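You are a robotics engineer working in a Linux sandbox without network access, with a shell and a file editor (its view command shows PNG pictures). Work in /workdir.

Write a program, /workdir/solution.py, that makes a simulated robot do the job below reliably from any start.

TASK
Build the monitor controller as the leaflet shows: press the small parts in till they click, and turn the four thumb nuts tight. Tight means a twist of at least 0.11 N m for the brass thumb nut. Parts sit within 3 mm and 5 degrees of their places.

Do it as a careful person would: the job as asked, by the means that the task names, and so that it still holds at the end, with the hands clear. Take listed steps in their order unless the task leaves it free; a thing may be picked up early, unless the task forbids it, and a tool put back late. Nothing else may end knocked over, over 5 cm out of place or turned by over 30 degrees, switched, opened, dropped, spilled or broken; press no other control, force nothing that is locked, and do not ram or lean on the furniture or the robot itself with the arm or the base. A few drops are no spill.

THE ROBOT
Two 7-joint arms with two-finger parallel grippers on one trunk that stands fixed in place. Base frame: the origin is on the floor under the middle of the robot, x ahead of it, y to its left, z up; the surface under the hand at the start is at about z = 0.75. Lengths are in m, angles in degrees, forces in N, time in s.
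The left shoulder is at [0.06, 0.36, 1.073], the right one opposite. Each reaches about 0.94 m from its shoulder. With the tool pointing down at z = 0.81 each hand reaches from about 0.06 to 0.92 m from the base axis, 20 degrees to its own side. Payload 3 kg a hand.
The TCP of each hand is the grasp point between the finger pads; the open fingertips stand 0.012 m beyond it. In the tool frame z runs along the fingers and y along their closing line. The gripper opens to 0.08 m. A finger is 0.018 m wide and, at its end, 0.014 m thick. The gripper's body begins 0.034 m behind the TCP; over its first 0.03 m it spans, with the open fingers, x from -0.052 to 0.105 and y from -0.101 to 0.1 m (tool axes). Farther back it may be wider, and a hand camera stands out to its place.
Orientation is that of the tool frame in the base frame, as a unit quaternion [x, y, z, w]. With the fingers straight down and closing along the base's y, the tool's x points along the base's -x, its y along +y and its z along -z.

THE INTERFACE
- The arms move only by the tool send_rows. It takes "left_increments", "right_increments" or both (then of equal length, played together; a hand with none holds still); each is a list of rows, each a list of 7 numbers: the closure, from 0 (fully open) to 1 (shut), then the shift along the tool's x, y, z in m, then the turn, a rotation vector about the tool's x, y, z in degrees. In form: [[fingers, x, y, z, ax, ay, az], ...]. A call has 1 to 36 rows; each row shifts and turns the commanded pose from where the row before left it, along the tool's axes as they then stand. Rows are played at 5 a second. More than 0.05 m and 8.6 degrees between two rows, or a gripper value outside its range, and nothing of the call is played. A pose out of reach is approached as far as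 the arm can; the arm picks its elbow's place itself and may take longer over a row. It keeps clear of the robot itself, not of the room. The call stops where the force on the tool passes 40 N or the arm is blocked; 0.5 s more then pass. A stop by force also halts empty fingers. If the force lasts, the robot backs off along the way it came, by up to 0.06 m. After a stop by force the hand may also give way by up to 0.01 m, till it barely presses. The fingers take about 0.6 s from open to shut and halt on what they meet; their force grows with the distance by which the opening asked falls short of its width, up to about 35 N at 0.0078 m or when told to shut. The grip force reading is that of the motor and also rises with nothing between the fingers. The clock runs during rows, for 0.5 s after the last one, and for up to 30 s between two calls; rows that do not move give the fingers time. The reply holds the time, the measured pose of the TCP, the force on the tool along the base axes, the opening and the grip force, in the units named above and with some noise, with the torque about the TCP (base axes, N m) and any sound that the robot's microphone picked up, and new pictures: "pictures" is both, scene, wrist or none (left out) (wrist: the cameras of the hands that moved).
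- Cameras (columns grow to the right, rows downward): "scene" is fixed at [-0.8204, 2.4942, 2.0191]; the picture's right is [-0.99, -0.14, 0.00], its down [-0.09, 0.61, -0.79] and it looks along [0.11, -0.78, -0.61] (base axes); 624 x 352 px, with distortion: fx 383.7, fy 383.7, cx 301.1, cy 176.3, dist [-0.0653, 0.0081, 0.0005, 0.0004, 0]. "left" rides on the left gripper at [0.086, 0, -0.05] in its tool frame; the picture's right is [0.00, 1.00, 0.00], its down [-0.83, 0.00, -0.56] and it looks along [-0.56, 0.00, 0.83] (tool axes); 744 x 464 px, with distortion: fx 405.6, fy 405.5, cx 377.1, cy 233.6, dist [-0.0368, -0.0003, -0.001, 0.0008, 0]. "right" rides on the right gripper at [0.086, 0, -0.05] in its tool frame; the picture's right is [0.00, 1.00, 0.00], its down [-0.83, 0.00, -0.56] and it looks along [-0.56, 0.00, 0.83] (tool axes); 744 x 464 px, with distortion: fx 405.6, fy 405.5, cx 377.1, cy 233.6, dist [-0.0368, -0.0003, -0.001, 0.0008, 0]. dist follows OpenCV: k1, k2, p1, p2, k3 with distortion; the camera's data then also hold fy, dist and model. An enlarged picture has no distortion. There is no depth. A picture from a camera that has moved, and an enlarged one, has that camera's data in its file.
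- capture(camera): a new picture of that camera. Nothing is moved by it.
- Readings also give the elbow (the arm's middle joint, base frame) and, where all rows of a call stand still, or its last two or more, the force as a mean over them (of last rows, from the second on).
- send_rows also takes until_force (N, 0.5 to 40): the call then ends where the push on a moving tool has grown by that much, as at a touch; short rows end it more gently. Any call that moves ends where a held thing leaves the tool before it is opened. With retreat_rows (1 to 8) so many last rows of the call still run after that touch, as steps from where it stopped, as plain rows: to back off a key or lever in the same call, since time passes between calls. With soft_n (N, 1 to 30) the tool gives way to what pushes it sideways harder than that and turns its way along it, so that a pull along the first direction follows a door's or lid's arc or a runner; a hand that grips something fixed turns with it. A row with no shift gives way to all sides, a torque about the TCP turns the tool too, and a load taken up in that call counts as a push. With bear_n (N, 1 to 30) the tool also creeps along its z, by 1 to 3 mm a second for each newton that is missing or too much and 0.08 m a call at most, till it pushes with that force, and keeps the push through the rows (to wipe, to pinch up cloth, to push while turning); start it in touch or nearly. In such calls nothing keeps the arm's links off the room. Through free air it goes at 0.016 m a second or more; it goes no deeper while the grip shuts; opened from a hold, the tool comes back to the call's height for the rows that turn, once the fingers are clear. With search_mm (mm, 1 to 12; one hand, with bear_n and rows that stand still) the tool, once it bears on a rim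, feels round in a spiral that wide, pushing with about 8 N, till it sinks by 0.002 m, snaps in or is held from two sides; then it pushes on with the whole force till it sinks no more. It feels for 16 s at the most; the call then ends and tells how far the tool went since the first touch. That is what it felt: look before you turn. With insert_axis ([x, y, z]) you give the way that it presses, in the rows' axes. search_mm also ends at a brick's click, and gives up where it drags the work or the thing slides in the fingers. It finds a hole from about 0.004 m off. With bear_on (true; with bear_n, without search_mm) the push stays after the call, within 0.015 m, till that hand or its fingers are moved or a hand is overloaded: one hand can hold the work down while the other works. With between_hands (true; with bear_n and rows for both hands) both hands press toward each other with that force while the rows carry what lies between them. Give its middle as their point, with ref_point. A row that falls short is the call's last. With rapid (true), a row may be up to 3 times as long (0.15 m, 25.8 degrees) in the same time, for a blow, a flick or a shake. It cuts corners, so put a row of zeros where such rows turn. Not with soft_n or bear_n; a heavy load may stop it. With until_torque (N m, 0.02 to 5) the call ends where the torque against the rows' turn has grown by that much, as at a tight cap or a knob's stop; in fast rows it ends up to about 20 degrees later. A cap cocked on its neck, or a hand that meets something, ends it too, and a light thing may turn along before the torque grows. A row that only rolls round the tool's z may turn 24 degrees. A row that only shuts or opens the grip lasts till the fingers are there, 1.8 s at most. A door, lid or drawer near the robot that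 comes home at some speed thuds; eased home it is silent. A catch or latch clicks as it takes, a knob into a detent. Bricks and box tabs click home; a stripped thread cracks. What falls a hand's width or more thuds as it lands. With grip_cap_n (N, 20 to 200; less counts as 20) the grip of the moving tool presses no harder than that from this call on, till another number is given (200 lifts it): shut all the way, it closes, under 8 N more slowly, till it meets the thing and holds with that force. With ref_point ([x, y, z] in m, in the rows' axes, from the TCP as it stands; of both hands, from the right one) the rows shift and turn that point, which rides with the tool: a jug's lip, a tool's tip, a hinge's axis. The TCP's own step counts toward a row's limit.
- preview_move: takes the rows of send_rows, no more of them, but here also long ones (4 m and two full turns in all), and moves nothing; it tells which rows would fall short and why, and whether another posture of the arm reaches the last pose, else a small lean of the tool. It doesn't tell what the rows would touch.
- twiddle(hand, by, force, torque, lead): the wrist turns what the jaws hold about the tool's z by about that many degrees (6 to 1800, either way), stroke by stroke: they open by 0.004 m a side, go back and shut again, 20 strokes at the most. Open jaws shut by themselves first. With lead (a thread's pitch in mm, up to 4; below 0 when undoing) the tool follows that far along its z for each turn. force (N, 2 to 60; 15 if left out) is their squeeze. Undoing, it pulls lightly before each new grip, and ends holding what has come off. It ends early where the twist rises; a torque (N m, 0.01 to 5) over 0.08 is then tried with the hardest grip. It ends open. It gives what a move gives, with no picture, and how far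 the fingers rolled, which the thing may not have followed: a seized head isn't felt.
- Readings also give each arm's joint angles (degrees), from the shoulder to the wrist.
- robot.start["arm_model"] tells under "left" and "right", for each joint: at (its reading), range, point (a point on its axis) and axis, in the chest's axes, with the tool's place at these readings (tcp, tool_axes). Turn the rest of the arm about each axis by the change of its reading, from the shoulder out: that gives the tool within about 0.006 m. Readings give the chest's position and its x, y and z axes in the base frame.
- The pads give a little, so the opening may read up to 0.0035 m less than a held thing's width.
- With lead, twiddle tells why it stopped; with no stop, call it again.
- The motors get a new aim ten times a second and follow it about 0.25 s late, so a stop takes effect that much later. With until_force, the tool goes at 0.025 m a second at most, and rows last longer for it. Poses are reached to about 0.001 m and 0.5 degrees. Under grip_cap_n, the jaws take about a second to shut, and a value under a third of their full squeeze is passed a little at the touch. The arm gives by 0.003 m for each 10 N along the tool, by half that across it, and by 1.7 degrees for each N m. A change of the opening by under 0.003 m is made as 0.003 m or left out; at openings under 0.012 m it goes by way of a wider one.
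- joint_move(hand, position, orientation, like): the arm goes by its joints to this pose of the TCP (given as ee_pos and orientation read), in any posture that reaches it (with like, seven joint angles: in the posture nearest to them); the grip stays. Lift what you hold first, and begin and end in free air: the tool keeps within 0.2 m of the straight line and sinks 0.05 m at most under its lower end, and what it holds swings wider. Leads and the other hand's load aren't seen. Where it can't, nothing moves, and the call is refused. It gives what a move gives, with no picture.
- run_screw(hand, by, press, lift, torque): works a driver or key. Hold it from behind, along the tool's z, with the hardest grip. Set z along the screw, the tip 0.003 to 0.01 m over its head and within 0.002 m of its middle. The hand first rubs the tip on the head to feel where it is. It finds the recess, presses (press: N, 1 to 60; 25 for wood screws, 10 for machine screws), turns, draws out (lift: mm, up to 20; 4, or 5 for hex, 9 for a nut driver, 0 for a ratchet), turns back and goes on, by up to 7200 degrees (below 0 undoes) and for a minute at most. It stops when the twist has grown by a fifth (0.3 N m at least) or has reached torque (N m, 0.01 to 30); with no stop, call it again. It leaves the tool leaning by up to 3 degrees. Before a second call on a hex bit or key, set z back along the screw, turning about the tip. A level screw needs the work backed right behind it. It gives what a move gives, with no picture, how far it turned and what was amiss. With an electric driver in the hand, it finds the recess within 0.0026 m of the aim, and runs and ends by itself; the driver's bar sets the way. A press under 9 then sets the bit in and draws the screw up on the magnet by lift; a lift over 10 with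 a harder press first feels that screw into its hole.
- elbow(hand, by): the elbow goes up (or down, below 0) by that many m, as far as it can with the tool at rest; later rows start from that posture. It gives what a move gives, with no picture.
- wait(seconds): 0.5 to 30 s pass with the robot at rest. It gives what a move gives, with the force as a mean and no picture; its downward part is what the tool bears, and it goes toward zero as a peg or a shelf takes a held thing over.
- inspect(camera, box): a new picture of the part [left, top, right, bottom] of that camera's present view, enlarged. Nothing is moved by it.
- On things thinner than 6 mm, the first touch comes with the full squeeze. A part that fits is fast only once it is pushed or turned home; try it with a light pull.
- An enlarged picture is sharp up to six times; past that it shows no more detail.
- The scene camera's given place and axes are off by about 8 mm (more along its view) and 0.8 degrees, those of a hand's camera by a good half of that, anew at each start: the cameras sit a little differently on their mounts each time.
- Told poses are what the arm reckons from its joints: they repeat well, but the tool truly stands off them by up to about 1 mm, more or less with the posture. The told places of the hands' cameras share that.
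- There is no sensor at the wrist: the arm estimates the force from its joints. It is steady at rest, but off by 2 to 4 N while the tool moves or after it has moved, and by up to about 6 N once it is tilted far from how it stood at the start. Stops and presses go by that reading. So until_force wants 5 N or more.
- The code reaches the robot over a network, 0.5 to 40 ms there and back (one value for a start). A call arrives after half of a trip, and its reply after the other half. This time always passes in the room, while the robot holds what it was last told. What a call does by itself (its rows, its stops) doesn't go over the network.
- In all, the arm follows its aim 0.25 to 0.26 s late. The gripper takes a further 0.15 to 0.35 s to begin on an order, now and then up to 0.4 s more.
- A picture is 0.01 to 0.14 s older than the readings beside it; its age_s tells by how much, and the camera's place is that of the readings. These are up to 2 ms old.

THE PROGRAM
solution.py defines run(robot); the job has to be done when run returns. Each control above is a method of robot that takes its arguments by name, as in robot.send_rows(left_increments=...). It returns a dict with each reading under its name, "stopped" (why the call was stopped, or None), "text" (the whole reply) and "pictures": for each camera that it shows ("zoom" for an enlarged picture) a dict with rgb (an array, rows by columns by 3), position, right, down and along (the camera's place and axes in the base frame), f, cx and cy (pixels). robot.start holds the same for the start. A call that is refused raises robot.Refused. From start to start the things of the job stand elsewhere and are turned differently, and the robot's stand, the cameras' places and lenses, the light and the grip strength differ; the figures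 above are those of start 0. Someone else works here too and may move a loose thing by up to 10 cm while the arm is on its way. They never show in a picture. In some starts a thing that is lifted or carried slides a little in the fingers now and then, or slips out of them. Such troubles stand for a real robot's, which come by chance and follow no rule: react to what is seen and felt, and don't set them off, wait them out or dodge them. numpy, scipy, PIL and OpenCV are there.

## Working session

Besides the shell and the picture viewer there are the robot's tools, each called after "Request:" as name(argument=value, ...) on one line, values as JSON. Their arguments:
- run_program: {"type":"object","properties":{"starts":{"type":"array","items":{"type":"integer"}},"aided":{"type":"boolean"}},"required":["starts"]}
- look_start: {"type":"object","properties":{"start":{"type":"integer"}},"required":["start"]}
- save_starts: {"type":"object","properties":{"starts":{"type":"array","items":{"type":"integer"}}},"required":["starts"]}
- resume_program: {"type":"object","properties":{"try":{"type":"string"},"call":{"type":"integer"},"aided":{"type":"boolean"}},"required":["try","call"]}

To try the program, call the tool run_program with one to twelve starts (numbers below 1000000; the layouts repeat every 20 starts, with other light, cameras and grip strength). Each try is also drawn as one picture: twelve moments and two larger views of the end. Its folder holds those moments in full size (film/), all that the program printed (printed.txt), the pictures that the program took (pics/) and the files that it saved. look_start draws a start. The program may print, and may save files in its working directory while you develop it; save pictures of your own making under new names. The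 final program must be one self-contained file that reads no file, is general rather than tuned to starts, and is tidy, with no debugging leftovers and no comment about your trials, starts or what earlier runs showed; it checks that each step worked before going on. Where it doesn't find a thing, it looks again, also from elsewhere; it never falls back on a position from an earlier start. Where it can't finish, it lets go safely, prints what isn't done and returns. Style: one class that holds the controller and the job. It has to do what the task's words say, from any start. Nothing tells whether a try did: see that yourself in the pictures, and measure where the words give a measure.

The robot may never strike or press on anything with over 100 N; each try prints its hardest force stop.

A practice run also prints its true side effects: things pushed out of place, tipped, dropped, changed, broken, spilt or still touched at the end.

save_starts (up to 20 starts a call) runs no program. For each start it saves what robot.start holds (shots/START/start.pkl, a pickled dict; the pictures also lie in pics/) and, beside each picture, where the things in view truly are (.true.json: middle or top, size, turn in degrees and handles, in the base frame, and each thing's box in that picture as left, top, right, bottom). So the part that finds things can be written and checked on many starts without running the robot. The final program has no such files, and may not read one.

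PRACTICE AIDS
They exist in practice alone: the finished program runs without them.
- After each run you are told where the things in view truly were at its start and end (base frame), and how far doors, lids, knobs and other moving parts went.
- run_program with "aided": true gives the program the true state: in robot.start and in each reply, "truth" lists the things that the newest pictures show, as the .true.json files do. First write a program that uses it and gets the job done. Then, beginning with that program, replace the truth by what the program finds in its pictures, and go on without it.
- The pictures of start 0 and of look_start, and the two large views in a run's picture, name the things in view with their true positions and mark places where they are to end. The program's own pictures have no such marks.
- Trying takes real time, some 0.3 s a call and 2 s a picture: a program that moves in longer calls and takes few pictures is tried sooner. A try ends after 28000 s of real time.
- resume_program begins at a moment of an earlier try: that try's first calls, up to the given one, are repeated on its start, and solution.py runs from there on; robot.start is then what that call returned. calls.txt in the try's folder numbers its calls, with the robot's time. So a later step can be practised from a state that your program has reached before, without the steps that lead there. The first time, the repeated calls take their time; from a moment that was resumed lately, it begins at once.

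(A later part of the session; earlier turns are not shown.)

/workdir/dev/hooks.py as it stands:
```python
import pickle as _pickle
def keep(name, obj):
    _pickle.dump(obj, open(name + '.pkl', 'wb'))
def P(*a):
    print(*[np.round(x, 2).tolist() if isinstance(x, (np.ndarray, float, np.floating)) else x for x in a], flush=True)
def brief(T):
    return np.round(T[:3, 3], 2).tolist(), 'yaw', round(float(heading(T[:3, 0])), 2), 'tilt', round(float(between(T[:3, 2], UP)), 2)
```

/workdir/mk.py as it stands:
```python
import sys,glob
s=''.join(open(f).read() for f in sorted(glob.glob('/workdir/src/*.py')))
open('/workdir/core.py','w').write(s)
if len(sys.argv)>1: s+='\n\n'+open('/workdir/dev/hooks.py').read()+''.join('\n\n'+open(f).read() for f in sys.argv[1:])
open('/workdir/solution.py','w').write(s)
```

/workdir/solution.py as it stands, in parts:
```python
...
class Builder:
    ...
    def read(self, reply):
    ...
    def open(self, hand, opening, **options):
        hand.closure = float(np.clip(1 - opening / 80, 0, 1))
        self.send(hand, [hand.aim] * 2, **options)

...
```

```bash
cd /workdir && cat src/00_head.py src/15_parts.py src/30_hand.py; cat dev/log.py dev/joints.py
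```

```text
"""Builds the monitor controller with two arms and their hand cameras.

Lengths are in mm, angles in degrees, forces in N. A pose is a 4 x 4 matrix, in the robot's
base frame unless its name says otherwise.
"""
import re
from functools import cache
from itertools import combinations, permutations, product, zip_longest
from types import SimpleNamespace as Record

import cv2
import numpy as np
from scipy.spatial import KDTree
from scipy.spatial.transform import Rotation


def shift(x=0.0, y=0.0, z=0.0):
    pose = np.eye(4)
    pose[:3, 3] = x, y, z
    return pose


def turn(x=0.0, y=0.0, z=0.0):
    """The pose of a rotation vector."""
    pose = np.eye(4)
    pose[:3, :3] = cv2.Rodrigues(np.radians([x, y, z], dtype=float))[0]
    return pose


def inverse(pose):
    back = np.eye(4)
    back[:3, :3] = pose[:3, :3].T
    back[:3, 3] = -pose[:3, :3].T @ pose[:3, 3]
    return back


def apply(pose, points):
    return np.asarray(points, float) @ pose[:3, :3].T + pose[:3, 3]


def placed(pose, point):
    """The same orientation at another point."""
    return shift(*(np.asarray(point) - pose[:3, 3])) @ pose


def rotation_vector(pose):
    return Rotation.from_matrix(pose[:3, :3]).as_rotvec(degrees=True)


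def norm(vectors):
    return np.linalg.norm(vectors, axis=-1)


def unit(vectors):
    return vectors / (norm(vectors)[..., None] + 1e-12)


def heading(vector):
    return np.degrees(np.arctan2(vector[1], vector[0]))


def wrap(angle, period=360):
    return (angle + period / 2) % period - period / 2


def between(a, b):
    """The angle between two directions."""
    return np.degrees(np.arccos(np.clip(unit(np.asarray(a, float)) @ unit(np.asarray(b, float)), -1, 1)))


def swing(a, b):
    """The shortest turn that takes direction a to direction b."""
    return turn(*(unit(np.cross(a, b)) * between(a, b)))


UP = np.array([0.0, 0.0, 1.0])
DOWN = turn(y=180)
TABLE = 750.0
MAT = TABLE + 7.0
TIP = 11.7


# The kit. A part's z points up as it is built in; a small part's origin is the middle of its underside.

STUDS = list(product((-63, 63), (-22, 22)))
BOARD_TOP = 16.6
EITHER_WAY = [np.eye(4), turn(z=180)]
CUBE_WAYS = np.array([turn(*way) for way in Rotation.create_group("O").as_rotvec(degrees=True)])
ANY_WAY = [turn(z=angle) for angle in range(0, 360, 15)]


def module_shape(paint, width):
    return shape(1, block(paint, (width - 0.2, 5.9), (5.7, 21.6)), block("brass", (width - 4.9, 2.4), (0, 5.7)),
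                 block("black", (0.61 * width - 3, 0.2), (11.6, 17.8), (0, -3.1)))


def bore(diameter, z, at=(0, 0), paint="dark"):
    return rod(paint, diameter, (z, z + 0.03), at, sides=12)


FORMS = {
    "base": shape(
        3, block("white", (168.6, 83), (7.3, 7.8)), block("black", (130, 44), (0, 7.3)),
        *[rod("brass", 9, (7.8, 15), at, sides=6) for at in STUDS],
        *[rod("white", 4, (15, 54), at, sides=10) for at in STUDS]),
    "board": shape(
        2.5, block("green", (139.7, 57.7), (-1.6, 0)), block("white", (26.5, 26.5), (0, 5), (-12, 3)),
        block("black", (21.5, 21.5), (5, 5.03), (-12, 3), smooth=True),
        block("black", (15.9, 7.2), (0, 7), (-46, 4)), block("white", (21, 7.4), (0, 7), (20, 3)),
        block("orange", (19.4, 6.6), (0, 7), (54, 4)), block("green", (10.9, 8.9), (0, 7), (42.5, 20.5)),
        block("blue", (30.7, 10.7), (0, 12.4), (-26, -23.5)), block("white", (14.2, 10.5), (0, 6), (6, -23.5)),
        block("black", (8.6, 12.6), (0, 10.8), (34, -22.5)),
        *[bore(9.6, 0, at, "brass") for at in STUDS], *[bore(5.1, 0.03, at) for at in STUDS]),
    "heat sink": shape(
        1.5, block("black", (21.8, 21.8), (0, 2.7), smooth=True),
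        *[block(paint, (1.08, 21.8), z, ((k - 3.5) * 2.96, 0), smooth=True)
          for k in range(8) for paint, z in (("black", (2.7, 16.7)), ("light", (16.7, 16.73)))]),
    "red module": module_shape("red", 16),
    "blue module": module_shape("blue", 21),
    "fuse": shape(1, block("orange", (18.9, 4.9), (6.3, 16.7)), block("orange", (19.5, 5.8), (16.7, 18.7)),
                  *[block("white", (5.3, 1.2), (0, 6.3), (x, 0)) for x in (-4.6, 4.6)]),
    "jumper": shape(1, block("yellow", (10, 8.4), (5.7, 21.8), top_size=(11, 6.2)),
                    block("black", (6.9, 4.8), (0, 5.7))),
    "spacer": shape(2, rod("white", 12.1, (0.3, 27.7)), bore(5, 27.3), bore(5, 0.7), sheer=0.8),
    "cover": shape(2.5, block("dark", (146, 58), (0, 3), smooth=True),
                   *[bore(5.3, 1.5, at, "mat") for at in STUDS], sheer=2),
    "nut": shape(2, rod("brass", 18.5, (5.5, 11.3)), rod("brass", 9, (0.2, 5.5)), bore(4.6, 11.3), bore(4.4, 0.5),
                 sheer=0.8),
}
ROUND = ("spacer", "nut")
LARGE = ("base", "board", "cover")
TWINS = {
    "base": EITHER_WAY, "board": [np.eye(4)], "heat sink": EITHER_WAY, "red module": [np.eye(4)],
    "blue module": [np.eye(4)], "fuse": EITHER_WAY, "jumper": EITHER_WAY, "nut": ANY_WAY,
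    "spacer": ANY_WAY + [way @ shift(z=28) @ turn(x=180) for way in ANY_WAY],
    "cover": EITHER_WAY + [way @ shift(z=3) @ turn(x=180) for way in EITHER_WAY],
}
HEAT_SINK_HULL = shape(1.5, block("black", (21.8, 21.8), (0, 16.7), smooth=True))
BASE_FOOT = shape(10, block("white", (168.6, 83), (-7, 7.8)))
MAT_FORM = shape(10, block("mat", (320, 640), (-7, 0)))
LEAFLET_FORM = shape(10, block("white", (3, 420), (0, 297), smooth=True))
LEAFLET_ON_MAT = shift(190, 0, -7) @ turn(y=27)
MAT_FITTINGS = [  # bars, holders and pins, in the frame of the mat
    shape(3, *[block("pink", (40, 8), (0, 8), at) for at in product((17.5, -86), (180, 250))]),
    shape(3, block("pink", (16, 30), (0, 8), (-21, -145)), block("pink", (20, 22), (0, 8), (-21, -210)),
          block("pink", (17, 26), (0, 8), (-96, -210)), block("pink", (17, 31), (0, 8), (-96, -275))),
    shape(2, *[rod("white", 3, (0, 8), (98.5, y), sides=6) for y in (144, 190, 236, 282)]),
    shape(2, *[rod("white", 3, (0, 5), (69, y), sides=6) for y in (-140, -188, -236, -284)]),
]
USUAL_UP = {"red module": (0, -1, 0), "blue module": (0, -1, 0), "fuse": (0, 1, 0), "jumper": (0, 1, 0)}


def stage(name, at, depth, clicks=False):
    """A part's seat in the frame of the base, and how far above it the part meets its guide."""
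    return Record(name=name, seat=shift(*at), depth=depth, clicks=clicks)


STAGES = [
    stage("board", (0, 0, BOARD_TOP), 39),
    stage("heat sink", (-12, 3, BOARD_TOP + 2), 3.7, clicks=True),
    stage("blue module", (20, 3, BOARD_TOP + 1.4), 5.6, clicks=True),
    stage("red module", (-46, 4, BOARD_TOP + 1.4), 5.6, clicks=True),
    stage("fuse", (54, 4, BOARD_TOP + 0.7), 6.3, clicks=True),
    stage("jumper", (42.5, 20.5, BOARD_TOP + 1.3), 5.7, clicks=True),
    *[stage("spacer", (*stud, BOARD_TOP), 37.4) for stud in STUDS],
    stage("cover", (0, 0, BOARD_TOP + 28), 9.4),
    *[stage("nut", (*stud, BOARD_TOP + 31), 6.4) for stud in STUDS],
]
TRIES = [(0, 0), (0, 0), (0.8, 0), (-0.8, 0), (0, 0.7), (0, -0.7), (1.6, 0), (-1.6, 0)]
PITCH = 0.7
TWIST = 0.22


# The hand: its shape, its reach and the ways in which it can hold each part.

def finger_solids(opening):
    return [piece for sign in (1, -1) for piece in (
        block("black", (18, 14), (-6, TIP), (0, sign * (opening / 2 + 7))),
        block("white", (22, 10), (-34, -6), (0, sign * (opening / 2 + 26)), (21, 8.5), (0, sign * (opening / 2 + 11.3))))]


@cache
def finger_form(opening):
    return shape(8, *finger_solids(opening))


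@cache
def hand_form(opening):
    return shape(5, *finger_solids(opening), block("white", (44, 204), (-100, -34)),
                 block("black", (26, 36), (-88, -52), (-39, 0)), block("black", (84, 28), (-88, -55), (64, 0)),
                 rod("white", 116, (-240, -100), sides=8))


def finger_edges(sign):
    """The two edges of a fully open finger that its camera sees best."""
    x, y = np.array([1, 0, 0]), np.array([0, sign, 0])
    pad = block("black", (2, 2), (0, 2), (0, sign * 45))
    pad.edges = [(8.75 * x + 49.45 * y - 5 * UP, 8.75 * x + 49.15 * y + 7 * UP, x, unit(y - x), False),
                 (7.4 * x + 42.55 * y + 11 * UP, 7.4 * x + 47.55 * y + 11 * UP, x, UP, False)]
    return pad


FINGER_EDGES = shape(0.5, finger_edges(1), finger_edges(-1), sheer=5)
PAD_POINTS = np.array([(sign * x, 0, z) for sign in (1, -1) for x in range(3, 9) for z in (*range(-5, 2), *range(6, 12))])


def shoulder(sign):
    return np.array([60, 360 * sign, 1073])


def roll(sign, tools):
    """About how far the last joint is from the middle of its range, and that middle as a heading."""
    out = tools[..., :3, 3] - shoulder(sign)
    middle = np.degrees(np.arctan2(out[..., 1], out[..., 0])) - 45 * sign
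    yaw = np.degrees(np.arctan2(-tools[..., 1, 0] - tools[..., 0, 1], tools[..., 1, 1] - tools[..., 0, 0]))
    return wrap(yaw - middle), middle


def posture(sign, tools):
    """With the elbow up: the wrist's distance from the shoulder, and its bend along and across the arm."""
    out, along = tools[..., :3, 3] - shoulder(sign), tools[..., :3, 2]
    wrist = out - 207 * along - 88 * unit(out - along * (out * along).sum(-1, keepdims=True))
    reach, level = norm(wrist), unit(wrist * [1, 1, 0])
    forearm = np.arcsin(wrist[..., 2] / reach) - np.arccos(np.minimum((reach + 47600 / reach) / 785.6, 1))
    bend = 78 + np.degrees(forearm - np.arctan2((along * level).sum(-1), -along[..., 2]))
    return reach, bend, np.degrees(np.arcsin((along * np.cross(UP, level)).sum(-1)))


def strain(sign, tools):
    """How awkward poses are for an arm; infinite where it may not reach them.

    A straight wrist can't lean sideways: the elbow would swing out instead.
    """
    along, rolled = tools[..., :3, 2], roll(sign, tools)[0]
    reach, bend, across = posture(sign, tools)
    rolled = np.maximum(abs(rolled), abs(rolled + 65 * np.arctan2(across, np.maximum(bend, 0) + 10)))
    straight = np.minimum(abs(across), 36) - bend
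    lean = np.degrees(np.arccos(np.clip(-along[..., 2], -1, 1)))
    apart = norm(tools[..., :2, 3] - 150 * along[..., :2] - parking(-sign)[:2, 3])
    cost = ((lean / 40) ** 2 + (rolled / 150) ** 2 + (rolled / 140) ** 8 + np.maximum(reach - 620, 0) ** 2 / 4000
            + np.maximum(straight + 5, 0) ** 2 / 150 + np.maximum(330 - apart, 0) / 60)
    return np.where((reach < 702) & (reach > 230) & (rolled < 158) & (straight < 15) & (bend < 140) & (lean < 95)
                    & (apart > 250), cost, np.inf)


def splayed(sign, tool, elbow):
    """Whether an elbow has drifted outward and can be raised again without straightening the wrist."""
    _, bend, across = posture(sign, tool)
    outward = unit(np.cross(UP, tool[:3, 3] - 207 * tool[:3, 2] - shoulder(sign))) * sign
    return (elbow - shoulder(sign)) @ outward > 35 and (abs(across) < 4 or bend > 20)


def crowding(room):
    """The cost of passing something with so little room."""
    return 0.35 * max(3 - room, 0) ** 2 if room > 0.3 else np.inf


def parking(sign):
    return shift(560, 400 * sign, 1000) @ DOWN


def path(hand, goal, stride):
    """Poses along a straight line, turning the way that keeps the last joint within its range."""
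    (first, first_middle), (last, last_middle) = roll(hand.sign, hand.aim), roll(hand.sign, goal)
    wrist = hand.sign * (hand.joints[6] + 45)
    first, last = first_middle + wrist + wrap(first - wrist), last_middle + last
    if abs(wrap(last - first)) < 5:
        last = first + wrap(last - first)
    ends = [np.r_[pose[:3, 3], rotation_vector(swing(-UP, pose[:3, 2]))[:2], yaw]
            for pose, yaw in ((hand.aim, first), (goal, last))]
    change = ends[1] - ends[0]
    count = int(max(norm(change[:3]) / stride, norm(change[3:]) / 7)) + 1
    return [shift(*at[:3]) @ turn(*at[3:5]) @ turn(z=at[5]) @ DOWN for at in np.linspace(*ends, count + 1)[1:]]


def hold(spots, yaws=(0,), leans=(0,), rolls=(0,), low=None, squeeze=200):
    """From above: spots (x, z) for the fingertips, closing directions, and leans along and across
    the pads. For handing the part over: the height up to which the fingers may cover it."""
    return Record(spots=list(spots), yaws=yaws, leans=leans, rolls=rolls, low=low, squeeze=squeeze)


HOLDS = {
    "base": hold([(-63, 30), (63, 30)], squeeze=20),
    "board": hold([*product((0, -8, 8, -18, 18, -30, 30), (-4.5, -3.5, -2.6)), (-26, 6.2)], (0, 180), squeeze=20),
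    "heat sink": hold([(0, 7.5), (0, 11.5)], (0, 90), leans=(0, -12, 12), low=6),
    "red module": hold([(0, 14.5)], (0, 180), low=13),
    "blue module": hold([(0, 14.5)], (0, 180), low=13),
    "fuse": hold(product((0, -5.5, 5.5), [11.8]), low=10.3),
    "jumper": hold([(0, 17.5)], low=14.5),
    "spacer": hold([(0, 16), (0, 20)], leans=(0, -15, 15, -30, 30), low=14, squeeze=25),
    "cover": hold(product((0, -8, 8), (-2.5, -0.2)), rolls=range(-16, 17, 4), squeeze=20),
    "nut": hold([(0, 5.6)], low=4.2, squeeze=20),
}


def make_grasp(name, pose, askew=0, cost=0):
    """A tool pose in the frame of a part, centred on what lies between the fingers.

    The hand comes askew by an angle, and the part lines up with it as the fingers shut.
    """
    form = HEAT_SINK_HULL if name == "heat sink" else FORMS[name]
    points = apply(inverse(pose), np.vstack([form.frame, form.skin.point]))
    held = points[(abs(points[:, 0]) < 9) & (points[:, 2] < TIP), 1]
    low, high = (held.min(), held.max()) if len(held) else (0, 0)
    touch = min((distance(form, inverse(pose), PAD_POINTS + [0, y, 0]) < 0).sum() for y in (low + 1, high - 1))
    pose = pose @ shift(y=(low + high) / 2)
    return Record(pose=pose, approach=pose @ shift(z=TIP - 4) @ turn(x=askew) @ shift(z=4 - TIP), width=high - low,
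                  opening=round(max(high - low + 6 + abs(askew) / 6, 13)), touch=touch,
                  cost=cost + 40 / (touch + 4) + abs(askew) / 12)


@cache
def top_grasps(name):
    way, half_width = HOLDS[name], FORMS[name].size[1] / 2
    return [make_grasp(name, shift(x, np.sign(rolled) * half_width, z) @ turn(z=yaw) @ turn(x=rolled) @ DOWN
                       @ turn(y=lean) @ shift(z=-TIP), cost=abs(lean) / 8 + abs(rolled) / 2 + abs(x) / 30)
            for (x, z), yaw, lean, rolled in product(way.spots, way.yaws, way.leans, way.rolls)]


@cache
def low_grasps(name):
    """Grasps from the side or from below that leave the top of a part free."""
    low = HOLDS[name].low
    if low is None:
        return []
    yaws = [0] if name in ROUND else range(0, 360, 90)
    poses = [shift(z=low - 9) @ turn(z=yaw) @ DOWN @ turn(y=-90) @ shift(z=depth - TIP)
             for yaw, depth in product(yaws, (3.5, 2, 0.5))]
    grasps = [make_grasp(name, pose) for pose in poses + [turn(z=yaw) @ shift(z=low - TIP) for yaw in (0, 90)]]
    return [grasp for grasp in grasps if grasp.touch > 3]


@cache
def any_grasps(name):
    """All grasps that are good enough to move a part to a better place."""
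    if HOLDS[name].low is None:
        return top_grasps(name)
    ways = (DOWN, turn(x=90) @ DOWN, turn(z=90) @ DOWN)[:2 if name in ROUND else 3]
    poses = [shift(*FORMS[name].middle) @ way @ turn(y=lean) @ turn(z=flip) @ shift(offset, 0, depth - TIP)
             for way, lean, flip, offset, depth in product(
                 ways, range(0, 360, 15), (0, 180), (0, -5.5, 5.5, -10, 10, -13, 13), (3.5, 2, 0.5, -1.5, -4))]
    poses = [pose for pose in poses if make_grasp(name, pose).touch > 7]
    return [make_grasp(name, pose, askew) for pose in poses for askew in (0, -12, 12)]


import time as _time, base64 as _b64
G=Record(n=0,t=0,truth=[],pic=0,t0=_time.time(),b=None,depth=0,skip=0)
KEYS={'base':'base','board':'green con','heat sink':'sink','red module':'red f','blue module':'blue a','fuse':'fuse','jumper':'jumper','spacer':'spacer','cover':'cover','nut':'nut'}
class Proxy:
    def __init__(s,r): s._r=r; s.start=r.start; s.Refused=r.Refused
    def __getattr__(s,k):
        f=getattr(s._r,k)
        def g(**a):
            G.n+=1; r=f(**a); G.t=r.get('t',G.t)
            if r.get('truth'): G.truth=r['truth']
            if k=='inspect': return r
            G.last=r
            if r.get('heard'): L('heard',r['heard'])
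            if r['stopped'] and "row's line" not in r['stopped']: L('STOP',k,r['stopped'])
            if k=='twiddle':
                h=a['hand']; L('twiddle',np.array(r[h+'_ee_pos'])*1000,[l for l in r['text'].split('\n') if 'rolled' in l or 'strokes' in l],r[h+'_wrist_torque'])
            for h in ('left','right'):
                if (h+'_increments' in a or a.get('hand')==h) and not -0.42<r[h+'_elbow'][1]<0.55: L('ELBOW OUT',h,r[h+'_elbow'])
            return r
        return g
def L(*a):
    line=' '.join(str(np.round(x,2).tolist() if isinstance(x,(np.ndarray,float,np.floating)) else x) for x in (f'{G.n:4d}',*a))
    open('log.txt','a').write(line+'\n')
    if a[0]=='END built': _print(line)
_print=print
def print(*a,**k):
    L('!!',*a)
    if 'is built' not in a[0]: _print(G.n,*[x[:110] for x in a],flush=True)
def pz(T): return f"({T[0,3]:.1f},{T[1,3]:.1f},{T[2,3]:.1f} y{heading(T[:3,0]):.1f} t{between(T[:3,2],UP):.1f})"
def tz(T): return f"({T[0,3]:.0f},{T[1,3]:.0f},{T[2,3]:.0f} y{wrap(sum(roll(1,T))):.0f} lean{between(T[:3,2],-UP):.0f})"
def vs_truth(name,pose):
    m=apply(pose,FORMS[name].middle); c=[(norm(m-np.array(t['centre'])*1000),t) for t in G.truth if KEYS[name] in t['name']]
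    if not c: return ''
    e,t=min(c,key=lambda x:x[0]); return f"truth{(np.array(t['centre'])*1000-m).round(1).tolist()} y{t['yaw']} t{t['tilt']}"
def overlay(views,items,tag):
    ims=[]
    for v in views[:4]:
        im=np.clip(v.rgb[...,::-1]*1.2,0,255).astype(np.uint8).copy()
        for F,Q in items:
            f=trace(v,F,Q,max(.4,2*norm(Q[:3,3]-v.eye[:3,3])/v.focal))
            for p,s in zip(project(v,f[:,:3]),f[:,7]): cv2.circle(im,tuple(np.round(p*16).astype(int)),18,(0,int(255*s),int(255*(1-s))),-1,cv2.LINE_AA,4)
        ims.append(cv2.rotate(im,cv2.ROTATE_180))
    cv2.imwrite(f'o{G.n:04d}_{tag.replace(" ","")}.jpg',np.hstack(ims),[cv2.IMWRITE_JPEG_QUALITY,80])
_polish=polish
def polish(views,name,pose,spread,axes=np.eye(4),restarts=10):
    s,Q=_polish(views,name,pose,spread,axes,restarts)
    if G.stack[-1] not in ('candidates',) and not (G.stack[-1]=='study' and restarts==0):
        mid=FORMS[name].middle; d=(apply(Q,mid)-apply(pose,mid))@axes[:3,:3]; r=rotation_vector(Q@inverse(pose))@axes[:3,:3]
        L(G.stack[-1],name,round(s,2),pz(Q),'moved',d.round(1),r.round(1),vs_truth(name,Q)); overlay(views,[(FORMS[name],Q)],G.stack[-1]+'_'+name)
    return s,Q
G.stack=['']
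def wrapm(name,before=None,after=None):
    f=getattr(Builder,name)
    def g(self,*a,**k):
        x=before(self,*a,**k) if before else None
        G.stack.append(name)
        try: r=f(self,*a,**k)
        finally: G.stack.pop()
        if after: after(self,r,x,*a,**k)
        return r
    setattr(Builder,name,g)
def state(b):
    th=lambda t:dict(name=t.name,pose=t.pose,seat=getattr(t,'seat',None))
    return dict(n=G.n,built=[th(t) for t in b.built],loose=[th(t) for t in b.loose],mat=b.mat,leaflet=b.leaflet,surveys=b.surveys,
        hands=[dict(aim=h.aim,mount=h.mount,gain=h.gain,closure=h.closure,lens={k:(v if k!='rgb' else v.shape) for k,v in h.lens.items()}) for h in b.hands])
def b_install(b,st):
    L('=====',st.name,len(b.built),'sim',G.t,'real',round(_time.time()-G.t0)); keep(f's{len(b.built):02d}_{G.n}',state(b))
wrapm('install',b_install)
def a_stock(b,r,x,views):
    L('stock',round(_time.time()-x),'s',pz(b.base.pose),*[f"{t.name}{apply(t.pose,t.form.middle).round().astype(int).tolist()}" for t in b.loose])
    for v in views: v.screens=[]
    for k in (0,4): overlay(views[k:k+4],[(t.form,t.pose) for t in b.loose+b.built]+b.fixtures[1:],f'stock{k}')
wrapm('take_stock',lambda *a:_time.time(),a_stock)
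wrapm('orient',None,lambda b,r,x:L('mat',pz(b.mat),'leaflet',pz(inverse(b.mat)@b.leaflet),[(h.mount[:3,3].round(1).tolist(),h.gain.round(2).tolist()) for h in b.hands]))
for _n in ('candidates','study','sight_load','hand_over','confirm'): wrapm(_n)
wrapm('take',lambda b,t,p:L('take',t.name,p.hand.side,tz(p.tool),'cost',round(p.cost,1),'touch',p.grasp.touch,'room',round(b.room(p.tool,p.grasp,b.obstacles(t)),1)),lambda b,r,x,t,p:L('  held',p.hand.width,'of',round(p.grasp.width,1),'miss',(r@p.grasp.pose)[:3,3].round(1)))
wrapm('sight_work')
def a_feel(b,r,x,hand,goal,*a,**k):
    if r or G.stack[-1] in('insert','press'):
        if G.stack[-1]=='insert' and not r and not a and not k: return
        L('feel',G.stack[-1],'touch' if r else 'free','left',(hand.tool-goal)[:3,3].round(1),'F',G.last[hand.side+'_contact_force'],'h %.1f'%((inverse(b.base.pose)@hand.load.pose)[2,3]-G.seat[2,3]) if hand.load and G.stack[-1]=='insert' else '')
wrapm('feel',None,a_feel)
def b_insert(b,hand,st): G.seat=st.seat; L('insert',hand.side,'width',hand.width)
wrapm('insert',b_insert,lambda b,r,x,hand,st:L('  in',tz(hand.tool),b.clicked))
wrapm('push',None,lambda b,r,x,hand,f,sway=0:L('push',f,sway,G.last[hand.side+'_contact_force'],tz(hand.tool),'h %.1f'%((inverse(b.base.pose)@hand.load.pose)[2,3]-G.seat[2,3]) if hand.load else ''))
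wrapm('tighten')
wrapm('press',lambda *a:L('press'))
wrapm('set_down',None,lambda b,r,x,hand,st:L('set down',tz(hand.tool)))
def run(robot):
    b=G.b=Builder(Proxy(robot)) if not RESUME else resume(robot)
    try: b.build()
    finally: L('END built',len(b.built)-1,'of',len(STAGES),'sim',G.t,'real',round(_time.time()-G.t0))
RESUME=None
def resume(robot):
    S=_pickle.loads(_b64.b64decode(RESUME)); G.n=S['n']; px=Proxy(robot); px.start=dict(robot.start)
    px.start['pictures']={s:{**h['lens'],'rgb':np.zeros(h['lens']['rgb'])} for s,h in zip(('left','right'),S['hands'])}
    b=Builder(px)
    for h,x in zip(b.hands,S['hands']): h.aim,h.mount,h.gain,h.closure=x['aim'],x['mount'],x['gain'],x['closure']
    mk=lambda t:Record(form=FORMS[t['name']],**t)
    b.built=[mk(t) for t in S['built']]; b.base=b.built[0]; b.loose=[mk(t) for t in S['loose']]; b.mat,b.leaflet,b.surveys=S['mat'],S['leaflet'],S['surveys']
    b.fixtures=[(MAT_FORM,shift(z=-1.5)@b.mat),(LEAFLET_FORM,b.leaflet),*[(f,b.mat) for f in MAT_FITTINGS]]
    return b
_send0=Builder.send
def _send(self,hand,poses,**o):
    try: return _send0(self,hand,poses,**o)
    finally:
        r=G.last; L('   j',hand.side,len(poses),tz(hand.tool),'elbow',hand.elbow.round().astype(int).tolist(),[round(x) for x in r[hand.side+'_joint angles']])
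Builder.send=_send
```

```bash
cd /workdir && python3 mk.py dev/log.py && wc -l solution.py && python3 -c "import ast;ast.parse(open('solution.py').read())"
```

```text
1665 solution.py
```

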